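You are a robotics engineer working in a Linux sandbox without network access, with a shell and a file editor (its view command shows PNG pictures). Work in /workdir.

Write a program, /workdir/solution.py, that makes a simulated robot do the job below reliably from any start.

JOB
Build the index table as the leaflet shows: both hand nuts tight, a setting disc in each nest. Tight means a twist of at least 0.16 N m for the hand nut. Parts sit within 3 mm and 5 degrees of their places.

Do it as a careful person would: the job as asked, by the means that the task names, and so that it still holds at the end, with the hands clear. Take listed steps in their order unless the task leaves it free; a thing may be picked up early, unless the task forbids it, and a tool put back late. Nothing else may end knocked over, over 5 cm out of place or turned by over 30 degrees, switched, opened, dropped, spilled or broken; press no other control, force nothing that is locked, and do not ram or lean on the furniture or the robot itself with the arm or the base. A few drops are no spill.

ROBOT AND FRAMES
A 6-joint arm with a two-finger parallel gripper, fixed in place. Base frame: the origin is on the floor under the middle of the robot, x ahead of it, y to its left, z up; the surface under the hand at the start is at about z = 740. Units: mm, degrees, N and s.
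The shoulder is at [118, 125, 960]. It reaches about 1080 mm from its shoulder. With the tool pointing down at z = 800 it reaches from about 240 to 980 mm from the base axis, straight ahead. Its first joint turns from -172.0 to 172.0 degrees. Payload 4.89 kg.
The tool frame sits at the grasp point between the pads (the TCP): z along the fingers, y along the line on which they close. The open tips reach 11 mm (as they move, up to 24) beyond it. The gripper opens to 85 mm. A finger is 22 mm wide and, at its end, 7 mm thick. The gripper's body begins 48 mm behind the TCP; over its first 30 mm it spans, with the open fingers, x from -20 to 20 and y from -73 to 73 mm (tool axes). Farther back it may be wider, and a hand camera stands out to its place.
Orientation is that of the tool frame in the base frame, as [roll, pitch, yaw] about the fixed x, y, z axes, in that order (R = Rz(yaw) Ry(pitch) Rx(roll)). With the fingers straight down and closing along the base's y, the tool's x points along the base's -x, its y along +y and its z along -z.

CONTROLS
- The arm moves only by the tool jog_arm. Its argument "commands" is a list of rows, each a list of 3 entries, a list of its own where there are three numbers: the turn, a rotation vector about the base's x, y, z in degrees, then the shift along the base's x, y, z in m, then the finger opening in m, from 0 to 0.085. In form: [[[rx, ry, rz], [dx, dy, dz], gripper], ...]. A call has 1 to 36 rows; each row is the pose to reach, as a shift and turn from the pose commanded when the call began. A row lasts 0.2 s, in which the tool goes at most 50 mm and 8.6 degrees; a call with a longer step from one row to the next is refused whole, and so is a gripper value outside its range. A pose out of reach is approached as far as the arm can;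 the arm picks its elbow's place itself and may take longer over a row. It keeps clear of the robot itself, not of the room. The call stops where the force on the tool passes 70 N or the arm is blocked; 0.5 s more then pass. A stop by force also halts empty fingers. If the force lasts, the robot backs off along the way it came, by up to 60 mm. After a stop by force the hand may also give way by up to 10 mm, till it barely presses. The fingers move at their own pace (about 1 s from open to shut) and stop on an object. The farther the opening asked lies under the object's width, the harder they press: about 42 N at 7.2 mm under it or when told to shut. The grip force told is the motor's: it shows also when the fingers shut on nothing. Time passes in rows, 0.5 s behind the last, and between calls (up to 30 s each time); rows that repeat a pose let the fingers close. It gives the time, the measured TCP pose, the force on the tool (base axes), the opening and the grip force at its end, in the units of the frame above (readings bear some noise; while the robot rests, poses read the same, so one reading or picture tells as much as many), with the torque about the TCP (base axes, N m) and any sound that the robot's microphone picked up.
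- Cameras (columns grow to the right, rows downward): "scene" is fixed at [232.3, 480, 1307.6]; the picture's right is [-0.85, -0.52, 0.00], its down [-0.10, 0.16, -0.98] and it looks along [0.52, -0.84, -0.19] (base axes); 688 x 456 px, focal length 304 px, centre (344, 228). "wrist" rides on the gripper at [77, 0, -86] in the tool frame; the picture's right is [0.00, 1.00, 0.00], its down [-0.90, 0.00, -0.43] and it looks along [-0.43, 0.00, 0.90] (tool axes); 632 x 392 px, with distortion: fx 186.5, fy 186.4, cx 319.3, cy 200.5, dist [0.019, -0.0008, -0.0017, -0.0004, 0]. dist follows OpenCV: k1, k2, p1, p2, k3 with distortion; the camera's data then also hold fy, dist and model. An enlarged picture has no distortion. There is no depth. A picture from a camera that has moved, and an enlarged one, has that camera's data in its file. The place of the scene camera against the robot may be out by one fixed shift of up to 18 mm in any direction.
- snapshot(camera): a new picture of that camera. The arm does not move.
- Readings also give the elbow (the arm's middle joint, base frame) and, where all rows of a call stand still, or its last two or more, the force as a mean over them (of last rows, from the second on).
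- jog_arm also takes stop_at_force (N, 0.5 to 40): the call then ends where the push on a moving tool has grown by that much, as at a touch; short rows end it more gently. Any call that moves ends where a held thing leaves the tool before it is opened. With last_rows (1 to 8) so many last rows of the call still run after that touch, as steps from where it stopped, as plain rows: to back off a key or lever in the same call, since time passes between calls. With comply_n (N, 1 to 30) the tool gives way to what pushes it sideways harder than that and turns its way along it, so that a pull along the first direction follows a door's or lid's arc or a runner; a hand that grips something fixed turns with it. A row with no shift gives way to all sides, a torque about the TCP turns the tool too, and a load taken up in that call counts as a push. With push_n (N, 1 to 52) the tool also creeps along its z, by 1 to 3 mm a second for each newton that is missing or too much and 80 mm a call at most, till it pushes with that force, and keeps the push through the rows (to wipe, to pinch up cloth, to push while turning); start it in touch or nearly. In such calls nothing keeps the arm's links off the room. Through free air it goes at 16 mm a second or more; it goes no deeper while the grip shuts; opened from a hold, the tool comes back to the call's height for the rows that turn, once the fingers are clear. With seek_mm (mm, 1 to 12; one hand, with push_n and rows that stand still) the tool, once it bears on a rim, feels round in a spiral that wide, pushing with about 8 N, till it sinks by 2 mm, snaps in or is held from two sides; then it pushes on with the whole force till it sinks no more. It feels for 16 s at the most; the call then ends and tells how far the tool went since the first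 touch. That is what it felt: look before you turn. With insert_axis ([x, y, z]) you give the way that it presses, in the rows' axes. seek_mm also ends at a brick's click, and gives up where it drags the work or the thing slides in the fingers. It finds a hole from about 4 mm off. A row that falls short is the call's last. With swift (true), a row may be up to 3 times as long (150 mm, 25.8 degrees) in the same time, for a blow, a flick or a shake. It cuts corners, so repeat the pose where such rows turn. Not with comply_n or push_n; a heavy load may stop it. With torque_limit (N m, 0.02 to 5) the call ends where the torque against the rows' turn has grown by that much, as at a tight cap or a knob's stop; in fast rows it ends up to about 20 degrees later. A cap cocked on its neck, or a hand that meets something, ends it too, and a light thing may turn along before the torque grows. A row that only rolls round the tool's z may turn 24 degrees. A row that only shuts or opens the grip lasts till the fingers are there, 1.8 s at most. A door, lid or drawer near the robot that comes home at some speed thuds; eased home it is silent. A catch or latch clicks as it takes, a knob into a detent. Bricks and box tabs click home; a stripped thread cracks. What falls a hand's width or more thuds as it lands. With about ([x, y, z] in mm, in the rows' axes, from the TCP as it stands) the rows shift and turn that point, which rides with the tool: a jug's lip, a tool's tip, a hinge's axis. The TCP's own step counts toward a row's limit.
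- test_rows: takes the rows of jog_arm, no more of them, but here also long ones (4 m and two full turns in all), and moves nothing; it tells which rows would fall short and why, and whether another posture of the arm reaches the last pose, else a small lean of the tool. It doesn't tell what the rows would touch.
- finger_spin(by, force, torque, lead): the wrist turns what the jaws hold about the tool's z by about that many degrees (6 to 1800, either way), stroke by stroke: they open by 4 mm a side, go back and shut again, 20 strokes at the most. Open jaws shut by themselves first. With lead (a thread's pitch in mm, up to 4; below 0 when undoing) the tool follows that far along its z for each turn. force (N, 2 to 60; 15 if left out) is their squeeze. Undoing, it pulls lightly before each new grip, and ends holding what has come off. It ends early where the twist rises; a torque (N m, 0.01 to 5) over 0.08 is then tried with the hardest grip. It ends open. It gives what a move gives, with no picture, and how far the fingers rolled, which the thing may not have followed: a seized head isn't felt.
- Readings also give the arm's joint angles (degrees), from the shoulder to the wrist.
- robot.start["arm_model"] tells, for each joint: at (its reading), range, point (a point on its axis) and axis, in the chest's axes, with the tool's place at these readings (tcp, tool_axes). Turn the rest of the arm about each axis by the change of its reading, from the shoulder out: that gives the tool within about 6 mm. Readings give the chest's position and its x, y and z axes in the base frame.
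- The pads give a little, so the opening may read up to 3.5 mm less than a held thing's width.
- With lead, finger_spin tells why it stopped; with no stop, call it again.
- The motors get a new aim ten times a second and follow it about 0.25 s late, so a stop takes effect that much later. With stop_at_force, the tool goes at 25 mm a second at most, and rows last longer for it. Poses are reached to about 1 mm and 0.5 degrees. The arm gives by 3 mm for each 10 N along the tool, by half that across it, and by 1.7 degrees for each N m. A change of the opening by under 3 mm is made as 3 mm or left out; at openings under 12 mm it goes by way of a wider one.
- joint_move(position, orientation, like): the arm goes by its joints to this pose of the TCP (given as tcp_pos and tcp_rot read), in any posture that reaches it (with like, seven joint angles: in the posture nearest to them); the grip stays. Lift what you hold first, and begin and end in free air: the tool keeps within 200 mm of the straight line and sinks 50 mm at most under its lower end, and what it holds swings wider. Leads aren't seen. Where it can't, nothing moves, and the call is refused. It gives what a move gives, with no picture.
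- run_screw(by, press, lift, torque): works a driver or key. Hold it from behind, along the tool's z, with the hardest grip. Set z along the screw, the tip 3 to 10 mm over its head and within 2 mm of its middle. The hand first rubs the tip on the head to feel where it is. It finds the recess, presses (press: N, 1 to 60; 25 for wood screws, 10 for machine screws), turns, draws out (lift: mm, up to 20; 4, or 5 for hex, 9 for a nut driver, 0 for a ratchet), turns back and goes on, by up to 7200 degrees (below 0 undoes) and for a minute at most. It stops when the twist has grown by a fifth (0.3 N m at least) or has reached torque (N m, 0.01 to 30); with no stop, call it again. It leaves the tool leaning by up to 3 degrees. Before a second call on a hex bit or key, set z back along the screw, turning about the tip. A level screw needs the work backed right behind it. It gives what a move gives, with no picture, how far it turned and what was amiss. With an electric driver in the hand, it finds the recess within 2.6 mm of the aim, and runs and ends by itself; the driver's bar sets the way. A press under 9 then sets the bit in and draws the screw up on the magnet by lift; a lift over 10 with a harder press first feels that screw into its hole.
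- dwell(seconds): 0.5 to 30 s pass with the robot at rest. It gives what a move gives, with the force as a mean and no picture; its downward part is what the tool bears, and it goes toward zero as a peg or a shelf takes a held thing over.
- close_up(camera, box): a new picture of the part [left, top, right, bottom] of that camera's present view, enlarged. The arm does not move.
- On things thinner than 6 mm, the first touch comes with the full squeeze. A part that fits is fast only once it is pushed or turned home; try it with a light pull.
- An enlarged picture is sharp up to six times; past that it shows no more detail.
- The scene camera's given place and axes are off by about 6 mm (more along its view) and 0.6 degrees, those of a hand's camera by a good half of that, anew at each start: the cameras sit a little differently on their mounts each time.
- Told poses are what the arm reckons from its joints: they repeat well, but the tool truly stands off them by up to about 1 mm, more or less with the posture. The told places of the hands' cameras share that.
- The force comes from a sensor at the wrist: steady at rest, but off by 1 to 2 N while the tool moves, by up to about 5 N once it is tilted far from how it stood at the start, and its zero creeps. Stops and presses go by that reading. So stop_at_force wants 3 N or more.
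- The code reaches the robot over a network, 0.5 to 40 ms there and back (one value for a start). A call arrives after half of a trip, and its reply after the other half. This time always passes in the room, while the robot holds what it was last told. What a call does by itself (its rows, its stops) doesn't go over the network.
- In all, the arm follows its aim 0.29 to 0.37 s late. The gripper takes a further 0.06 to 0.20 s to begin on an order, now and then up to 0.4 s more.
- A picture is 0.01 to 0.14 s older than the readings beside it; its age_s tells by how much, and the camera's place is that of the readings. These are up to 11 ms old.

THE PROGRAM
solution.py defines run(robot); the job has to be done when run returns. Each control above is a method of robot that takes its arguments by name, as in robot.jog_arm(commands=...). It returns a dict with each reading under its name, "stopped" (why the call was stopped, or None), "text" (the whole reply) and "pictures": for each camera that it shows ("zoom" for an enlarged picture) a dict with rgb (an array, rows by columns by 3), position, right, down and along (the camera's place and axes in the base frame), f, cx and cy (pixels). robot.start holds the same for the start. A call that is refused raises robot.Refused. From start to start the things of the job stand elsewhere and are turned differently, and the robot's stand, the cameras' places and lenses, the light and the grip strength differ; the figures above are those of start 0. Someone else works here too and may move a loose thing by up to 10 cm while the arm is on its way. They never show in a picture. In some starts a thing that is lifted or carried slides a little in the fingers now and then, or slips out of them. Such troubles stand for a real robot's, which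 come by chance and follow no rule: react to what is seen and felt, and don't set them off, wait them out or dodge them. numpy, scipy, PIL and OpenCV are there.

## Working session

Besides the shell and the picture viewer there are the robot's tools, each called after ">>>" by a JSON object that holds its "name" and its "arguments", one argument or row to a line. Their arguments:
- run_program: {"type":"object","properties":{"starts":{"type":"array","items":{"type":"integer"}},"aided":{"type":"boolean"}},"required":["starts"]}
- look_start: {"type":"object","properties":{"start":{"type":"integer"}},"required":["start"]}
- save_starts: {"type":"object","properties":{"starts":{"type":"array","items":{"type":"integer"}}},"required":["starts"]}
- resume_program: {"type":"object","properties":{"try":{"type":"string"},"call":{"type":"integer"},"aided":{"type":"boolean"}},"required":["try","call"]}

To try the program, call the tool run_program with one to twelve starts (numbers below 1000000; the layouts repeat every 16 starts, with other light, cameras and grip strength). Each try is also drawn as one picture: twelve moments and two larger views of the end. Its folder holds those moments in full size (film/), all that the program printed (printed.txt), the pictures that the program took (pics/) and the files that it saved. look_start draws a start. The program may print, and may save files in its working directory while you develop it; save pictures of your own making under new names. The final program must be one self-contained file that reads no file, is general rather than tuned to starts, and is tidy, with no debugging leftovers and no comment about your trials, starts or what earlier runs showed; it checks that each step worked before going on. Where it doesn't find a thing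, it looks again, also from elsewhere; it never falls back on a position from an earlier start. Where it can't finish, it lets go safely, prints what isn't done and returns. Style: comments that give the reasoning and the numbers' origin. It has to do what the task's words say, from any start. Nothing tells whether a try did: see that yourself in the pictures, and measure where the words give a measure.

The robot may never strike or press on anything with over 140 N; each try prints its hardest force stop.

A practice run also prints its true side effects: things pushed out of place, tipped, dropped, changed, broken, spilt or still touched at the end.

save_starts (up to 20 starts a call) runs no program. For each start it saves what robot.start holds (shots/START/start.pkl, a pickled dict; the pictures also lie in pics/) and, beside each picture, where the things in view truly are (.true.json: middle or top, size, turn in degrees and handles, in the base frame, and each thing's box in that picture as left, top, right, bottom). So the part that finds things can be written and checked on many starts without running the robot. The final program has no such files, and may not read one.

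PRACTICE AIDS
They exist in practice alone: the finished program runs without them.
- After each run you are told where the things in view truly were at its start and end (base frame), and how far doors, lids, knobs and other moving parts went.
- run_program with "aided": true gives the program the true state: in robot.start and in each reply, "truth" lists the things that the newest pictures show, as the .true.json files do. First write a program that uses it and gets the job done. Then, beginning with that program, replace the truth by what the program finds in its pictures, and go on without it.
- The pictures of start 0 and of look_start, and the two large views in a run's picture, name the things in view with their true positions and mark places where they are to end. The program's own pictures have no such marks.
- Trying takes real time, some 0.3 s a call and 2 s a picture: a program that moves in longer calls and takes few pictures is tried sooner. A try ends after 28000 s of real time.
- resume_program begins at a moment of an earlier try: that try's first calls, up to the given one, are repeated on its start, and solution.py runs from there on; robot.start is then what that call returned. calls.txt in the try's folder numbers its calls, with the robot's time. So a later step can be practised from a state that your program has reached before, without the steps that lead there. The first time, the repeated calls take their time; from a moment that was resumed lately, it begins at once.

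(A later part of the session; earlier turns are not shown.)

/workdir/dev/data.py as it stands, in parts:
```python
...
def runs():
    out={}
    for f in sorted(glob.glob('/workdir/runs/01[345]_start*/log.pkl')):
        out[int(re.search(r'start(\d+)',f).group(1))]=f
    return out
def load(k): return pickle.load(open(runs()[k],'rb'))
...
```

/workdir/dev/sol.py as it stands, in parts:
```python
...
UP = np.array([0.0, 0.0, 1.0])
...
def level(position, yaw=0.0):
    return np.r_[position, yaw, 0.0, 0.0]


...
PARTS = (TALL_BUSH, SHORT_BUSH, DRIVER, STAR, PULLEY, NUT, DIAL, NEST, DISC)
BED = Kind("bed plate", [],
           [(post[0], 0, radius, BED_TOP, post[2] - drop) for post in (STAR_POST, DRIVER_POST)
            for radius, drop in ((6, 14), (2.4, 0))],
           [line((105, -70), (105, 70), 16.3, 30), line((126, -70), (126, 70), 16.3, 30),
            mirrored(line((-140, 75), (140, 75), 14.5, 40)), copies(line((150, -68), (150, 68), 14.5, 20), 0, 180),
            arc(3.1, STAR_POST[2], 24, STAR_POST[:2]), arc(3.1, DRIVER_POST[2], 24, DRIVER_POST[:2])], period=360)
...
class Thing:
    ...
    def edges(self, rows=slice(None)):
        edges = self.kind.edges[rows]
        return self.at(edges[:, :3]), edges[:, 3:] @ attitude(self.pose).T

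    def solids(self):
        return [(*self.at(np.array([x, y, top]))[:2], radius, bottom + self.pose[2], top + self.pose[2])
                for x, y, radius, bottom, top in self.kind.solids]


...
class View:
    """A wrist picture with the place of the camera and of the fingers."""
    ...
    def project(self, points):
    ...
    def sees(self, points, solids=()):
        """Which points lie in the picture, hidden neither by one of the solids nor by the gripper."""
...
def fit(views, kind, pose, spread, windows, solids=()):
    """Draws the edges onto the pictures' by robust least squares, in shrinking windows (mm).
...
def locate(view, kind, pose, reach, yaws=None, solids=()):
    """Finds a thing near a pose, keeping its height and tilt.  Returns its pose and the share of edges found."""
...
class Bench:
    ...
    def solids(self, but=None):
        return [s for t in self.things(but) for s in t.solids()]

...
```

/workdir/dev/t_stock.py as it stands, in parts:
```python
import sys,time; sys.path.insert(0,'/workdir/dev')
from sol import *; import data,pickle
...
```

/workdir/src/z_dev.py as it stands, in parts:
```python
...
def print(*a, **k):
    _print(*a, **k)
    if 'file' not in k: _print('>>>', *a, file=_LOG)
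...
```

```bash
cd /workdir; for k in 6 2 5; do echo == $k; grep  'key_pulley\|aim_driver\|pull_tight\|inspect driver\|inspect star\|inspect dial\|rock\|torque grew' runs/016_start$k/dev.txt | grep -v picture | cut -c1-200 | sed 's/<put_on//; s/  */ /g; s/ r=\[[^]]*\]//; s/ p=\[[^ ]* *[^ ]* *[^ ]* \([^ ]*\)\]/ z=\1/; s/ l=[^ ]*//'; done
```

```text
== 6
 locate inspect driver wheel q=0.62 x [ 466.47 -531.54 766.55 220.73 0. 0. ] d [ 0.64 -0.7 0. -2.21] free q=0.91 [-0.36 0.58 1.03 0.57 0.12 -0.21]
 locate inspect star wheel q=0.95 x [ 542.93 -459.65 772.55 222.9 0. 0. ] d [ 0.22 -0.32 0. -0.03] free q=0.98 [ 0.01 0.42 1.01 0. -0.04 0.1 ]
#110 t=189.1 key_pulley n=6 z=834.2 y=-152.1 e=[ 0.4 0.4 -0.9] F=[0.7, 0.2, 2.4] T=[-0.03, -0.04, -0.01] w=38.8 
#111 t=190.9 key_pulley n=6 z=828.6 y=-159.5 e=[ 0.5 0.5 -5.6] F=[-0.8, 0.8, 0.6] T=[-0.15, -0.1, 0.0] w=38.8 
 locate aim_driver driver wheel q=0.28 x [ 465.38 -531.47 766.55 219.71 0. 0. ] d [-0.45 -0.63 0. -1.02] free q=0.70 [ 0.96 0.73 1.22 -0.17 0.89 -0.07]
#175 t=311.2 tighten n=14 z=841.7 y=87.7 e=[-0.2 0.2 -0.6] F=[-0.1, -0.3, 0.5] T=[0.06, -0.03, -0.13] w=32.0 in row 12: the torque grew by the amount
#176 t=312.5 pull_tight<tighten n=3 z=841.7 y=127.3 e=[-0.2 0.2 0. ] F=[-0.2, -0.2, -0.5] T=[0.01, 0.0, 0.14] w=32.0 
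#177 t=313.8 pull_tight<tighten n=3 z=841.7 y=124.8 e=[-0.1 0.1 0. ] F=[0.0, -0.2, 0.2] T=[0.0, 0.01, 0.17] w=32.0 
#178 t=315.0 pull_tight<tighten n=3 z=841.7 y=122.0 e=[-0.1 0.1 0. ] F=[0.4, -0.2, -0.2] T=[-0.09, 0.17, 0.18] w=32.0 
#179 t=316.3 pull_tight<tighten n=3 z=841.7 y=119.2 e=[-0. 0.2 0. ] F=[-0.7, -0.7, -0.8] T=[0.07, -0.09, 0.24] w=32.0 
#180 t=317.6 pull_tight<tighten n=3 z=841.7 y=116.3 e=[-0. 0. 0.] F=[-0.4, -0.8, -0.6] T=[0.07, -0.06, 0.21] w=32.0 
#181 t=318.8 pull_tight<tighten n=3 z=841.7 y=113.5 e=[-0. 0. 0.] F=[-0.9, -0.4, -0.2] T=[0.02, -0.09, 0.25] w=31.6 
#182 t=320.1 pull_tight<tighten n=3 z=841.7 y=110.4 e=[-0. 0. 0.] F=[-0.5, 0.5, 0.3] T=[-0.13, -0.04, 0.26] w=31.6 
#183 t=321.4 pull_tight<tighten n=3 z=841.6 y=107.6 e=[-0. 0. -0.1] F=[-0.8, -0.2, 0.3] T=[-0.01, -0.08, 0.24] w=31.6 
#184 t=322.6 pull_tight<tighten n=3 z=841.6 y=104.6 e=[ 0.1 0. -0.1] F=[-0.1, -0.7, 0.6] T=[0.07, 0.02, 0.27] w=31.6 
 locate inspect dial plate q=0.72 x [ 542.96 -459.38 797.55 222.96 0. 0. ] d [ 0.25 -0.05 0. 0.02] free q=0.72 [-0.03 0.04 0.17 -0.01 -0.03 0.09]
#262 t=472.8 tighten n=14 z=847.9 y=102.7 e=[-0.2 0.2 -0.4] F=[0.2, -0.1, 0.6] T=[-0.04, -0.02, -0.17] w=31.6 in row 12: the torque grew by the amoun
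#263 t=474.0 pull_tight<tighten n=3 z=847.9 y=144.4 e=[-0.2 0.2 0. ] F=[-0.5, -0.8, -0.1] T=[0.07, -0.05, 0.15] w=31.6 
#264 t=475.3 pull_tight<tighten n=3 z=847.9 y=141.7 e=[-0.1 0.1 0. ] F=[-0.3, 0.1, 0.0] T=[-0.06, -0.03, 0.18] w=31.6 
#265 t=476.6 pull_tight<tighten n=3 z=847.9 y=139.0 e=[-0.1 0.1 0. ] F=[-0.2, 0.2, -0.5] T=[-0.06, -0.01, 0.21] w=31.6 
#266 t=477.8 pull_tight<tighten n=3 z=847.9 y=136.2 e=[-0.1 0.1 0. ] F=[-0.1, 0.2, -0.8] T=[-0.07, 0.0, 0.24] w=31.6 
#267 t=479.1 pull_tight<tighten n=3 z=847.9 y=133.4 e=[-0. 0. 0.] F=[-0.3, -0.2, -0.4] T=[-0.01, 0.01, 0.24] w=31.6 
#268 t=480.4 pull_tight<tighten n=3 z=847.9 y=130.5 e=[-0. 0. 0.] F=[-0.1, -0.1, -0.2] T=[-0.02, 0.0, 0.26] w=31.6 
#269 t=481.6 pull_tight<tighten n=3 z=847.8 y=127.6 e=[ 0.1 0. -0.1] F=[-0.6, -0.4, 0.0] T=[-0.04, -0.06, 0.79] w=31.6 
== 2
 locate inspect driver wheel q=0.44 x [ 438.15 -497.43 766.05 222.27 0. 0. ] d [ 0.15 -1.12 0. -2.38] free q=0.93 [-0.06 1.12 1.27 0.44 0.06 -0.12]
 locate inspect star wheel q=0.52 x [ 512.3 -423.6 772.05 223.96 0. 0. ] d [-0.39 -1.08 0. -0.69] free q=0.99 [ 0.49 0.87 1.16 0.42 -0.14 0.12]
#111 t=174.2 key_pulley n=6 z=834.2 y=-150.2 e=[ 0. -0.3 -0.1] F=[-0.6, 0.7, 2.2] T=[-0.04, -0.06, 0.02] w=39.6 
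#112 t=176.1 key_pulley n=6 z=834.2 y=-157.7 e=[ 0. -0.3 0. ] F=[-0.5, 1.0, 2.9] T=[-0.08, -0.05, 0.01] w=39.6 
#113 t=177.9 key_pulley n=6 z=834.2 y=-165.1 e=[ 0.1 -0.4 0. ] F=[-0.1, 1.0, 3.3] T=[-0.06, 0.0, 0.04] w=39.6 
#114 t=179.8 key_pulley n=6 z=834.2 y=-172.6 e=[ 0.1 -0.4 0. ] F=[-0.2, 0.5, 3.1] T=[-0.03, 0.01, 0.05] w=39.6 
#115 t=181.6 key_pulley n=6 z=834.2 y=179.8 e=[ 0.1 -0.4 0. ] F=[-0.6, 0.3, 2.9] T=[0.04, -0.06, 0.02] w=39.6 
#116 t=183.4 key_pulley n=6 z=834.2 y=172.3 e=[ 0.1 -0.4 0. ] F=[-0.5, 0.5, 3.1] T=[-0.03, -0.03, 0.03] w=39.6 
#117 t=185.3 key_pulley n=6 z=834.2 y=164.8 e=[ 0.1 -0.4 0. ] F=[-0.3, 1.2, 5.3] T=[-0.06, 0.02, 0.06] w=39.6 
#118 t=187.1 key_pulley n=6 z=834.2 y=157.3 e=[ 0.2 -0.4 0. ] F=[0.2, 0.9, 2.7] T=[-0.07, 0.06, 0.03] w=39.6 
#119 t=188.9 key_pulley n=6 z=834.2 y=149.9 e=[ 0.1 -0.4 0. ] F=[-0.8, 1.3, 5.5] T=[-0.02, -0.04, 0.06] w=39.6 
#120 t=190.8 key_pulley n=6 z=833.2 y=142.3 e=[ 0.4 -0.5 -1. ] F=[0.5, -0.1, 1.3] T=[-0.06, -0.02, 0.0] w=39.6 
#121 t=192.6 key_pulley n=6 z=826.3 y=134.9 e=[ 0.2 -0.4 -6.9] F=[-0.2, 0.3, 1.0] T=[-0.06, -0.01, 0.02] w=39.6 
 locate aim_driver driver wheel q=0.43 x [ 437.52 -496.97 766.05 219.78 0. 0. ] d [-0.48 -0.66 0. -2.5 ] free q=0.83 [ 0.46 0.78 1.25 -0.48 0.1 0.33]
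#123 t=194.1 aim_driver n=3 z=826.3 y=140.0 e=[ 0.2 -0.4 0. ] F=[-0.2, 0.7, -0.1] T=[-0.17, -0.04, 0.0] w=39.6 
 locate aim_driver driver wheel q=0.48 x [ 437.68 -496.75 766.05 219.95 0. 0. ] d [-0.32 -0.44 0. 0.18] free q=0.81 [ 0.4 0.65 0.94 -0.21 0.1 0.2 ]
#125 t=195.6 aim_driver n=3 z=826.3 y=144.5 e=[ 0.1 -0.3 0. ] F=[0.3, 0.1, 0.3] T=[-0.02, 0.03, 0.02] w=39.6 
 locate aim_driver driver wheel q=0.44 x [ 437.67 -496.77 766.05 224.67 0. 0. ] d [-0.33 -0.46 0. 4.71] free q=0.76 [ 0.2 0.83 1.48 -0.39 0.55 0.48]
#189 t=312.0 tighten n=14 z=843.2 y=89.9 e=[ 0.1 -0.1 -0.7] F=[0.1, 0.3, 0.0] T=[-0.06, -0.01, -0.22] w=31.6 in row 13: the torque grew by the amount a
#190 t=313.2 pull_tight<tighten n=3 z=843.2 y=126.3 e=[ 0.1 -0.1 0. ] F=[-0.2, 0.4, 0.2] T=[-0.05, -0.03, 0.23] w=31.6 
#191 t=314.4 pull_tight<tighten n=3 z=843.1 y=123.6 e=[ 0.1 -0. -0.1] F=[-0.7, 0.4, 0.0] T=[-0.08, -0.07, 0.25] w=31.6 
#192 t=315.7 pull_tight<tighten n=3 z=843.1 y=120.9 e=[ 0. -0. -0.1] F=[-0.3, -0.2, -0.1] T=[0.02, -0.02, 0.3] w=31.6 
#208 t=337.8 rock_home n=1 z=849.6 y=128.9 e=[-0.1 0.6 -0.5] F=[-0.3, -0.3, -5.1] T=[0.05, -0.02, -0.03] w=35.5 
#209 t=339.4 lower<rock_home n=5 z=836.1 y=128.9 e=[ 0. -0.3 7.8] F=[-0.6, -0.1, -5.7] T=[0.02, -0.03, -0.01] w=35.5 in row 5: the force on the tool changed by
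#210 t=340.2 rock_home n=1 p=[ 512.7 -421.8 838. ] y=124.9 e=[-0.1 -0.1 -0.1] F=[0.1, 0.5, -6.0] T=[-0.07, 0.01, -0.01] w=35.5 
#211 t=341.6 lower<rock_home n=3 z=831.4 y=124.9 e=[-0. 0.2 3.1] F=[-0.6, 0.2, -5.2] T=[-0.05, -0.05, 0.02] w=35.5 in row 3: the force on the tool changed by 
 locate inspect dial plate q=0.76 x [ 512.32 -422.05 797.05 223.07 0. 0. ] d [-0.37 0.46 0. -1.58] free q=0.75 [ 0.01 0.03 -0.01 -0.02 -0.1 0.09]
#274 t=463.3 tighten n=14 p=[ 513.3 -422.4 848. ] y=104.5 e=[ 0. -0.1 -0.8] F=[-0.7, 0.6, -0.1] T=[-0.09, -0.09, -0.14] w=31.6 in row 12: the torque grew by the amoun
#275 t=464.5 pull_tight<tighten n=3 p=[ 513.3 -422.3 848. ] y=147.7 e=[ 0. -0. 0.] F=[-0.8, 0.3, -0.2] T=[-0.07, -0.05, 0.18] w=31.6 
#276 t=465.8 pull_tight<tighten n=3 p=[ 513.3 -422.3 848. ] y=144.9 e=[ 0. -0. 0.] F=[-0.7, 0.0, -0.7] T=[-0.01, -0.04, 0.21] w=31.6 
#277 t=467.0 pull_tight<tighten n=3 p=[ 513.3 -422.3 848. ] y=142.1 e=[ 0. -0. 0.] F=[-1.3, 0.1, -0.4] T=[0.0, -0.11, 0.22] w=31.6 
#278 t=468.2 pull_tight<tighten n=3 z=847.9 y=139.2 e=[ 0. -0. -0.1] F=[-0.6, 0.4, -0.4] T=[-0.06, -0.04, 0.25] w=31.6 
#279 t=469.5 pull_tight<tighten n=3 z=847.9 y=136.3 e=[ 0. -0. -0.1] F=[-0.9, 0.6, -0.5] T=[-0.1, -0.06, 0.31] w=31.6 
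== 5
 locate inspect driver wheel q=0.60 x [ 443.48 -580.34 765.91 230.94 0. 0. ] d [-0.16 0.18 0. 0.69] free q=0.68 [ 0.29 -0.43 1.89 -0.18 -0.06 -0.32]
 locate inspect star wheel q=0.48 x [ 510.43 -500.93 771.91 229.9 0. 0. ] d [-0.35 -1.14 0. -0.35] free q=0.96 [ 0.42 0.95 1.22 0.26 -0.44 -0.01]
#92 t=148.4 key_pulley n=6 z=834.4 y=-152.4 e=[ 0. -0.1 0. ] F=[-0.5, 0.5, 3.3] T=[0.0, -0.02, 0.02] w=40.0 
#93 t=150.2 key_pulley n=6 z=834.4 y=-160.0 e=[0.1 0. 0. ] F=[-0.5, 0.2, 5.6] T=[0.1, -0.01, 0.02] w=40.0 
#94 t=152.0 key_pulley n=6 z=834.4 y=-167.5 e=[0.1 0. 0. ] F=[0.2, -0.3, 3.6] T=[0.1, 0.04, 0.03] w=40.0 
#95 t=153.8 key_pulley n=6 z=834.4 y=-174.9 e=[ 0.1 -0.1 0. ] F=[-1.9, 0.8, 3.7] T=[0.13, 0.02, 0.0] w=40.0 
#96 t=155.6 key_pulley n=6 z=833.9 y=177.6 e=[ 0. 0. -0.5] F=[-0.9, 0.2, 3.2] T=[0.09, 0.17, 0.01] w=40.0 
#97 t=157.3 key_pulley n=6 z=831.2 y=170.2 e=[ 0.1 0.1 -2.7] F=[-0.3, -0.3, 0.1] T=[0.04, -0.06, 0.01] w=40.0 
#98 t=159.2 key_pulley n=6 z=826.3 y=177.8 e=[ 0.2 -0.1 -4.9] F=[0.0, -0.7, 3.3] T=[0.18, 0.05, -0.01] w=40.0 
 locate aim_driver driver wheel q=0.45 x [ 442.9 -580.9 765.91 234.8 0. 0. ] d [-0.74 -0.38 0. 3.86] free q=0.39 [-0.11 -0.04 -0.11 0.17 0.03 -0.2 ]
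#100 t=160.6 aim_driver n=3 z=826.3 y=173.1 e=[ 0.2 -0.2 0. ] F=[0.1, -0.6, 3.7] T=[0.17, 0.03, 0.03] w=40.0 
 locate aim_driver driver wheel q=0.45 x [ 442.61 -580.88 765.91 235.1 0. 0. ] d [-1.03 -0.35 0. 0.3 ] free q=0.47 [ 0.09 -0.11 -0.23 0.13 0.03 -0.3 ]
#102 t=162.0 aim_driver n=3 z=826.3 y=168.2 e=[ 0. -0. 0.] F=[-0.2, -0.8, 2.8] T=[0.17, 0.0, 0.03] w=40.0 
 locate aim_driver driver wheel q=0.47 x [ 442.93 -580.86 765.91 230.07 0. 0. ] d [-0.71 -0.33 0. -5.03] free q=0.53 [-0.07 -0.07 -0.32 0.34 -0.06 -0.43]
#166 t=280.2 tighten n=14 z=844.5 y=94.7 e=[ 0.1 0. -0.5] F=[0.5, -0.7, 0.2] T=[0.04, 0.0, -0.13] w=31.5 in row 11: the torque grew by the amount ask
#167 t=281.4 pull_tight<tighten n=3 z=844.5 y=132.3 e=[0.1 0. 0. ] F=[-0.4, -0.3, -0.8] T=[0.03, -0.07, 0.12] w=31.5 
#168 t=282.6 pull_tight<tighten n=3 z=844.4 y=129.5 e=[ 0.1 0. -0.1] F=[-0.6, 0.4, -0.1] T=[-0.04, -0.08, 0.11] w=31.5 
#169 t=283.8 pull_tight<tighten n=3 z=844.4 y=126.7 e=[ 0. 0. -0.1] F=[-0.4, 0.3, -0.1] T=[-0.06, -0.06, 0.2] w=31.5 
#170 t=285.0 pull_tight<tighten n=3 z=844.4 y=123.8 e=[ 0. 0. -0.] F=[-0.6, -0.1, 0.3] T=[-0.01, -0.08, 0.21] w=31.5 
#171 t=286.2 pull_tight<tighten n=3 z=844.4 y=120.9 e=[ 0. 0. -0.] F=[-0.3, 0.6, 0.5] T=[-0.09, -0.03, 0.2] w=31.5 
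#172 t=287.4 pull_tight<tighten n=3 z=844.4 y=118.0 e=[ 0. 0. -0.] F=[-0.2, -0.7, -0.4] T=[0.08, -0.03, 0.26] w=31.5 
#173 t=288.6 pull_tight<tighten n=3 z=844.4 y=115.1 e=[ 0. -0.1 -0. ] F=[-1.2, -0.5, -0.6] T=[0.05, -0.16, 0.25] w=31.5 
#174 t=289.8 pull_tight<tighten n=3 z=844.4 y=112.1 e=[ 0. -0.1 -0. ] F=[0.0, 0.4, 0.7] T=[-0.05, 0.03, 0.27] w=31.5 
 locate inspect dial plate q=0.69 x [ 510.87 -499.59 796.91 230.04 0. 0. ] d [ 0.09 0.2 0. -0.21] free q=0.74 [-0.06 -0. 0.33 -0.06 -0.16 -0.02]
#252 t=424.8 tighten n=14 z=846.5 y=95.5 e=[-0.3 0.9 -0.6] F=[-0.7, 0.1, 0.4] T=[-0.04, -0.08, -0.16] w=31.5 in row 12: the torque grew by the amount
#253 t=426.0 pull_tight<tighten n=3 z=846.5 y=137.2 e=[-0.3 0.9 0. ] F=[0.1, 0.1, -0.2] T=[-0.02, 0.03, 0.18] w=31.5 
#254 t=427.2 pull_tight<tighten n=3 z=846.4 y=134.5 e=[-0.1 0.6 -0.1] F=[0.5, -0.9, 0.0] T=[0.14, 0.08, 0.21] w=31.5 
#255 t=428.4 pull_tight<tighten n=3 z=846.4 y=131.7 e=[-0.1 0.4 -0.1] F=[0.7, 0.6, 0.1] T=[-0.07, 0.12, 0.25] w=31.5 
#256 t=429.6 pull_tight<tighten n=3 z=846.4 y=128.7 e=[-0.1 0.3 -0. ] F=[-0.4, -0.2, 0.5] T=[0.03, -0.04, 0.28] w=31.5 
```

```bash
cd /workdir; for k in 2 5 6; do echo == $k; grep 'fit calibrate' runs/016_start$k/dev.txt | sed 's/  */ /g' | cut -c1-140; grep 'fit check_bed' runs/016_start$k/dev.txt | sed 's/.*q=\([0-9.]*\).* d \[/\1 [/; s/  */ /g; s/ 0\. / /; s/ 0\. 0\. \]/]/' | tr '\n' ';'; echo; done; head -5 runs/016_start6/calls.txt | cut -c1-250; grep -il 'thud\|click\|crack' runs/*/*.txt | head; python3 -c "
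import pickle
s=pickle.load(open('shots/0/start.pkl','rb'));print(s.keys())"; grep -h -i 'thud\|click\|crack\|sound' runs/*/printed.txt | sort | uniq -c | sort -rn | head -5 | cut -c1-200
```

```text
== 2
 fit calibrate bed plate q=0.90 x [ 473.57 -461.17 740.05 224.65 0. 0. 2.03 0.7 7.86 -0.11 0.19 0.34] d [ 0.29 -0.45 0.05 0.47 0. 0. 2.03 0.
0.96 [-0.11 -0.04 -0.02];0.92 [ 0.02 0.29 -0.02];0.96 [ 0.16 0.35 -0.09];0.48 [-0.44 -0.21 -0.01];0.76 [0.74 0.47 0.17];0.78 [ 0.44 0.27 -0.12];0.62 [-0.59 -0.47 -0.26];0.70 [-0.64 -0.15 -0.15];0.48 [-0.37 0.21 0.01];0.18 [-0.15 0.01 -0.29];0.65 [-0.96 -0.54 -0.11];0.79 [-0.42 0.07 0.09];0.53 [-0.48 0.02 -0.03];0.18 [-0.96 -0.07 -0.11];0.68 [-0.82 -0.23 -0.1];0.87 [-0.29 0.28 0.06];
== 5
 fit calibrate bed plate q=0.92 x [ 475.61 -542.08 739.91 230.25 0. 0. 2.14 -1.35 4.85 -0.06 0.02 0.19] d [-1.73 1.23 -0.09 -0.16 0. 0. 2.14
0.81 [-0.47 -0.55 0.01];0.95 [-0.1 0.22 0.11];0.91 [-0.11 0.14 0.19];0.51 [ 0.07 -0.14 0.2];0.84 [0.26 0.16 0.04];0.81 [ 0.15 -0.03 -0.1];0.62 [-0.14 -0.11 -0.09];0.60 [-0.54 -0.3 0.02];0.43 [-0.57 0.11 0.22];0.22 [ 0.64 -0.17 -0.53];0.59 [ 0.01 0.27 -0.04];0.84 [-0.53 0.2 0.13];0.47 [-0.49 -0.02 0.15];0.22 [-0.2 -0.22 -0.21];0.66 [-0.2 0.22 -0.02];0.86 [-0.7 -0.08 0.06];
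== 6
 fit calibrate bed plate q=0.92 x [ 502.44 -496.79 740.55 222.93 0. 0. 3.42 4.8 -1.22 -0.06 0.15 0.12] d [ 0.29 2.59 0.55 0.19 0. 0. 3.42 4.
0.95 [-0.18 -0.08 -0.03];0.87 [ 0.18 0. -0.05];0.99 [ 0.05 0.11 -0.08];0.48 [-0.17 0.02 0.05];0.70 [ 0.27 -0.12 0.01];0.96 [ 0.17 0.22 -0.1];0.64 [-0.51 0.24 -0.];0.80 [-0.45 0.24 -0.11];0.68 [-0.4 -0.12 -0.11];0.22 [-0.47 0.21 -0.03];0.76 [-0.5 0.14 -0.07];0.77 [-0.76 0.03 0.09];0.47 [-0.34 0.35 0.24];0.26 [ 0.29 -0.05 -0.49];0.78 [-0.7 -0.17 -0.06];0.80 [-0.63 0.25 0.06];
1 3.4 s jog_arm
2 3.4 s close_up
3 6.4 s jog_arm
4 6.4 s close_up
5 9.4 s jog_arm
runs/008_start0/printed.txt
dict_keys(['stopped', 'text', 'time_s', 'tcp_pos', 'tcp_rot', 'contact_force', 'wrist_torque', 'gripper_width', 'grasp_force', 'joint angles', 'elbow', 'chest position', 'chest axes', 'pictures', 'arm_model'])
      1 lift     t= 31.0 p=[418.6, -467.5, 900.0] dp=[0.  0.5 0. ] dr=[-0.1  0.1 -0.1] F=[0.2, 0.2, -0.2] T=[-0.03, 0.03, -0.01] w=0.0 g=15 stopped in row 7: the held thing left th ['mean force: [0.01
```

```bash
cd /workdir; cat > dev/rv.py <<'E'
"""Load views of a run."""
import pickle, json, glob, sys, numpy as np, cv2
sys.path.insert(0,'/workdir/dev')
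from sol import *
np.set_printoptions(precision=2, suppress=True, linewidth=200)
def views(run):
    d='/workdir/runs/'+run
    V,F=pickle.load(open(d+'/views.pkl','rb'))
    files=sorted(glob.glob(d+'/pics/*_zoom.png'),key=lambda f:int(f.split('/')[-1].split('_')[0]))
    assert len(files)==len(V),(len(files),len(V))
    class L(dict):
        def __missing__(s,n):
            k=[v[0] for v in V].index(n); f=files[k]; j=json.load(open(f[:-3]+'json'))
            j['rgb']=cv2.imread(f)[:,:,::-1].copy()
            s[n]=View(j,*V[k][2:]); s[n].who=V[k][1]; return s[n]
    return L(),V,F
KINDS={k.name:k for k in (*PARTS,BED)}
def draw(v,things,solids=(),col=(0,255,0)):
    im=np.ascontiguousarray(v.rgb[:,:,::-1]).copy()
    for t in things:
        p,_=t.edges(); s=v.sees(p,[*solids,*t.solids()])
        for u in v.project(p[s]): cv2.circle(im,(int(round(u[0]*8)),int(round(u[1]*8))),10,col,-1,cv2.LINE_AA,3)
    return im
E
cat > dev/t1.py <<'E'
from rv import *
import time
ims=[]
for run in ('016_start0','016_start4'):
    L,V,F=views(run); n,name,p0,x,q,sol=F[-1]; v=L[n]; k=KINDS[name]; print(v.rgb.shape)
    for dz in range(-10,3,2):
        t=time.time(); x,q=locate(v,k,p0+level(dz*UP),8,np.arange(-8,9,2)); f,qf=fit([v],k,x,[5,5,5,5,5,5],(1.2,.8,.5,.35,.35)); print(dz,'%.2f'%q,x-p0,'%.2f'%qf,f-p0,'%.2fs'%(time.time()-t))
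    ims.append(draw(v,[Thing(k,p0)]))
cv2.imwrite('/tmp/a.png',np.hstack(ims))
E
cd dev; python3 t1.py
```

```text
(389, 632, 3)
-10 0.28 [ -1.15  -1.43 -10.    -4.03   0.     0.  ] 0.29 [-1.62 -0.91 -9.77 -4.03 -0.02 -0.01] 0.13s
-8 0.25 [ 1.73 -1.25 -8.   -7.91  0.    0.  ] 0.80 [ 0.57 -0.43 -3.55 -7.91 -1.08 -0.27] 0.06s
-6 0.30 [ 0.59 -1.25 -6.   -6.01  0.    0.  ] 0.76 [ 0.5  -0.52 -3.32 -6.01 -1.49 -0.16] 0.04s
-4 0.98 [ 0.45  0.05 -4.   -0.01  0.    0.  ] 0.80 [ 0.4  -0.32 -3.18 -0.01 -1.36 -0.04] 0.08s
-2 0.50 [ 0.24  1.51 -2.   -3.93  0.    0.  ] 0.60 [ 0.37  1.24 -2.02 -3.93 -0.41 -0.18] 0.04s
0 0.21 [ 0.08  2.08  0.   -3.91  0.    0.  ] 0.49 [ 0.18  1.86 -1.48 -3.91 -0.1   0.05] 0.06s
2 0.40 [-0.13  4.34  2.   -5.96  0.    0.  ] 0.48 [-0.27  4.64  0.84 -5.96  1.34  0.22] 0.06s
(389, 632, 3)
-10 0.40 [ -0.77   0.95 -10.    -0.07   0.     0.  ] 0.66 [-0.76  0.28 -5.54 -0.07 -0.36  1.67] 0.13s
-8 0.21 [-1.1   0.43 -8.   -0.04  0.    0.  ] 0.68 [-0.9   0.11 -5.36 -0.05 -0.03  2.05] 0.04s
-6 0.86 [-0.24  0.2  -6.    3.96  0.    0.  ] 0.62 [ 0.58  0.21 -3.68  3.96 -0.06  1.99] 0.04s
-4 0.47 [ 1.48  0.27 -4.    3.99  0.    0.  ] 0.62 [ 1.63  0.12 -3.    3.99 -0.13  1.29] 0.08s
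-2 0.43 [ 3.37  0.16 -2.    7.41  0.    0.  ] 0.47 [ 3.76  0.32 -1.5   7.4   0.25  0.01] 0.04s
0 0.40 [5.01 0.26 0.   7.87 0.   0.  ] 0.46 [ 4.05  0.1  -1.25  7.84 -0.05 -0.11] 0.09s
2 0.31 [ 6.65 -0.36  2.    3.99  0.    0.  ] 0.48 [ 6.44 -0.46  0.67  3.99 -0.93 -1.22] 0.04s
```

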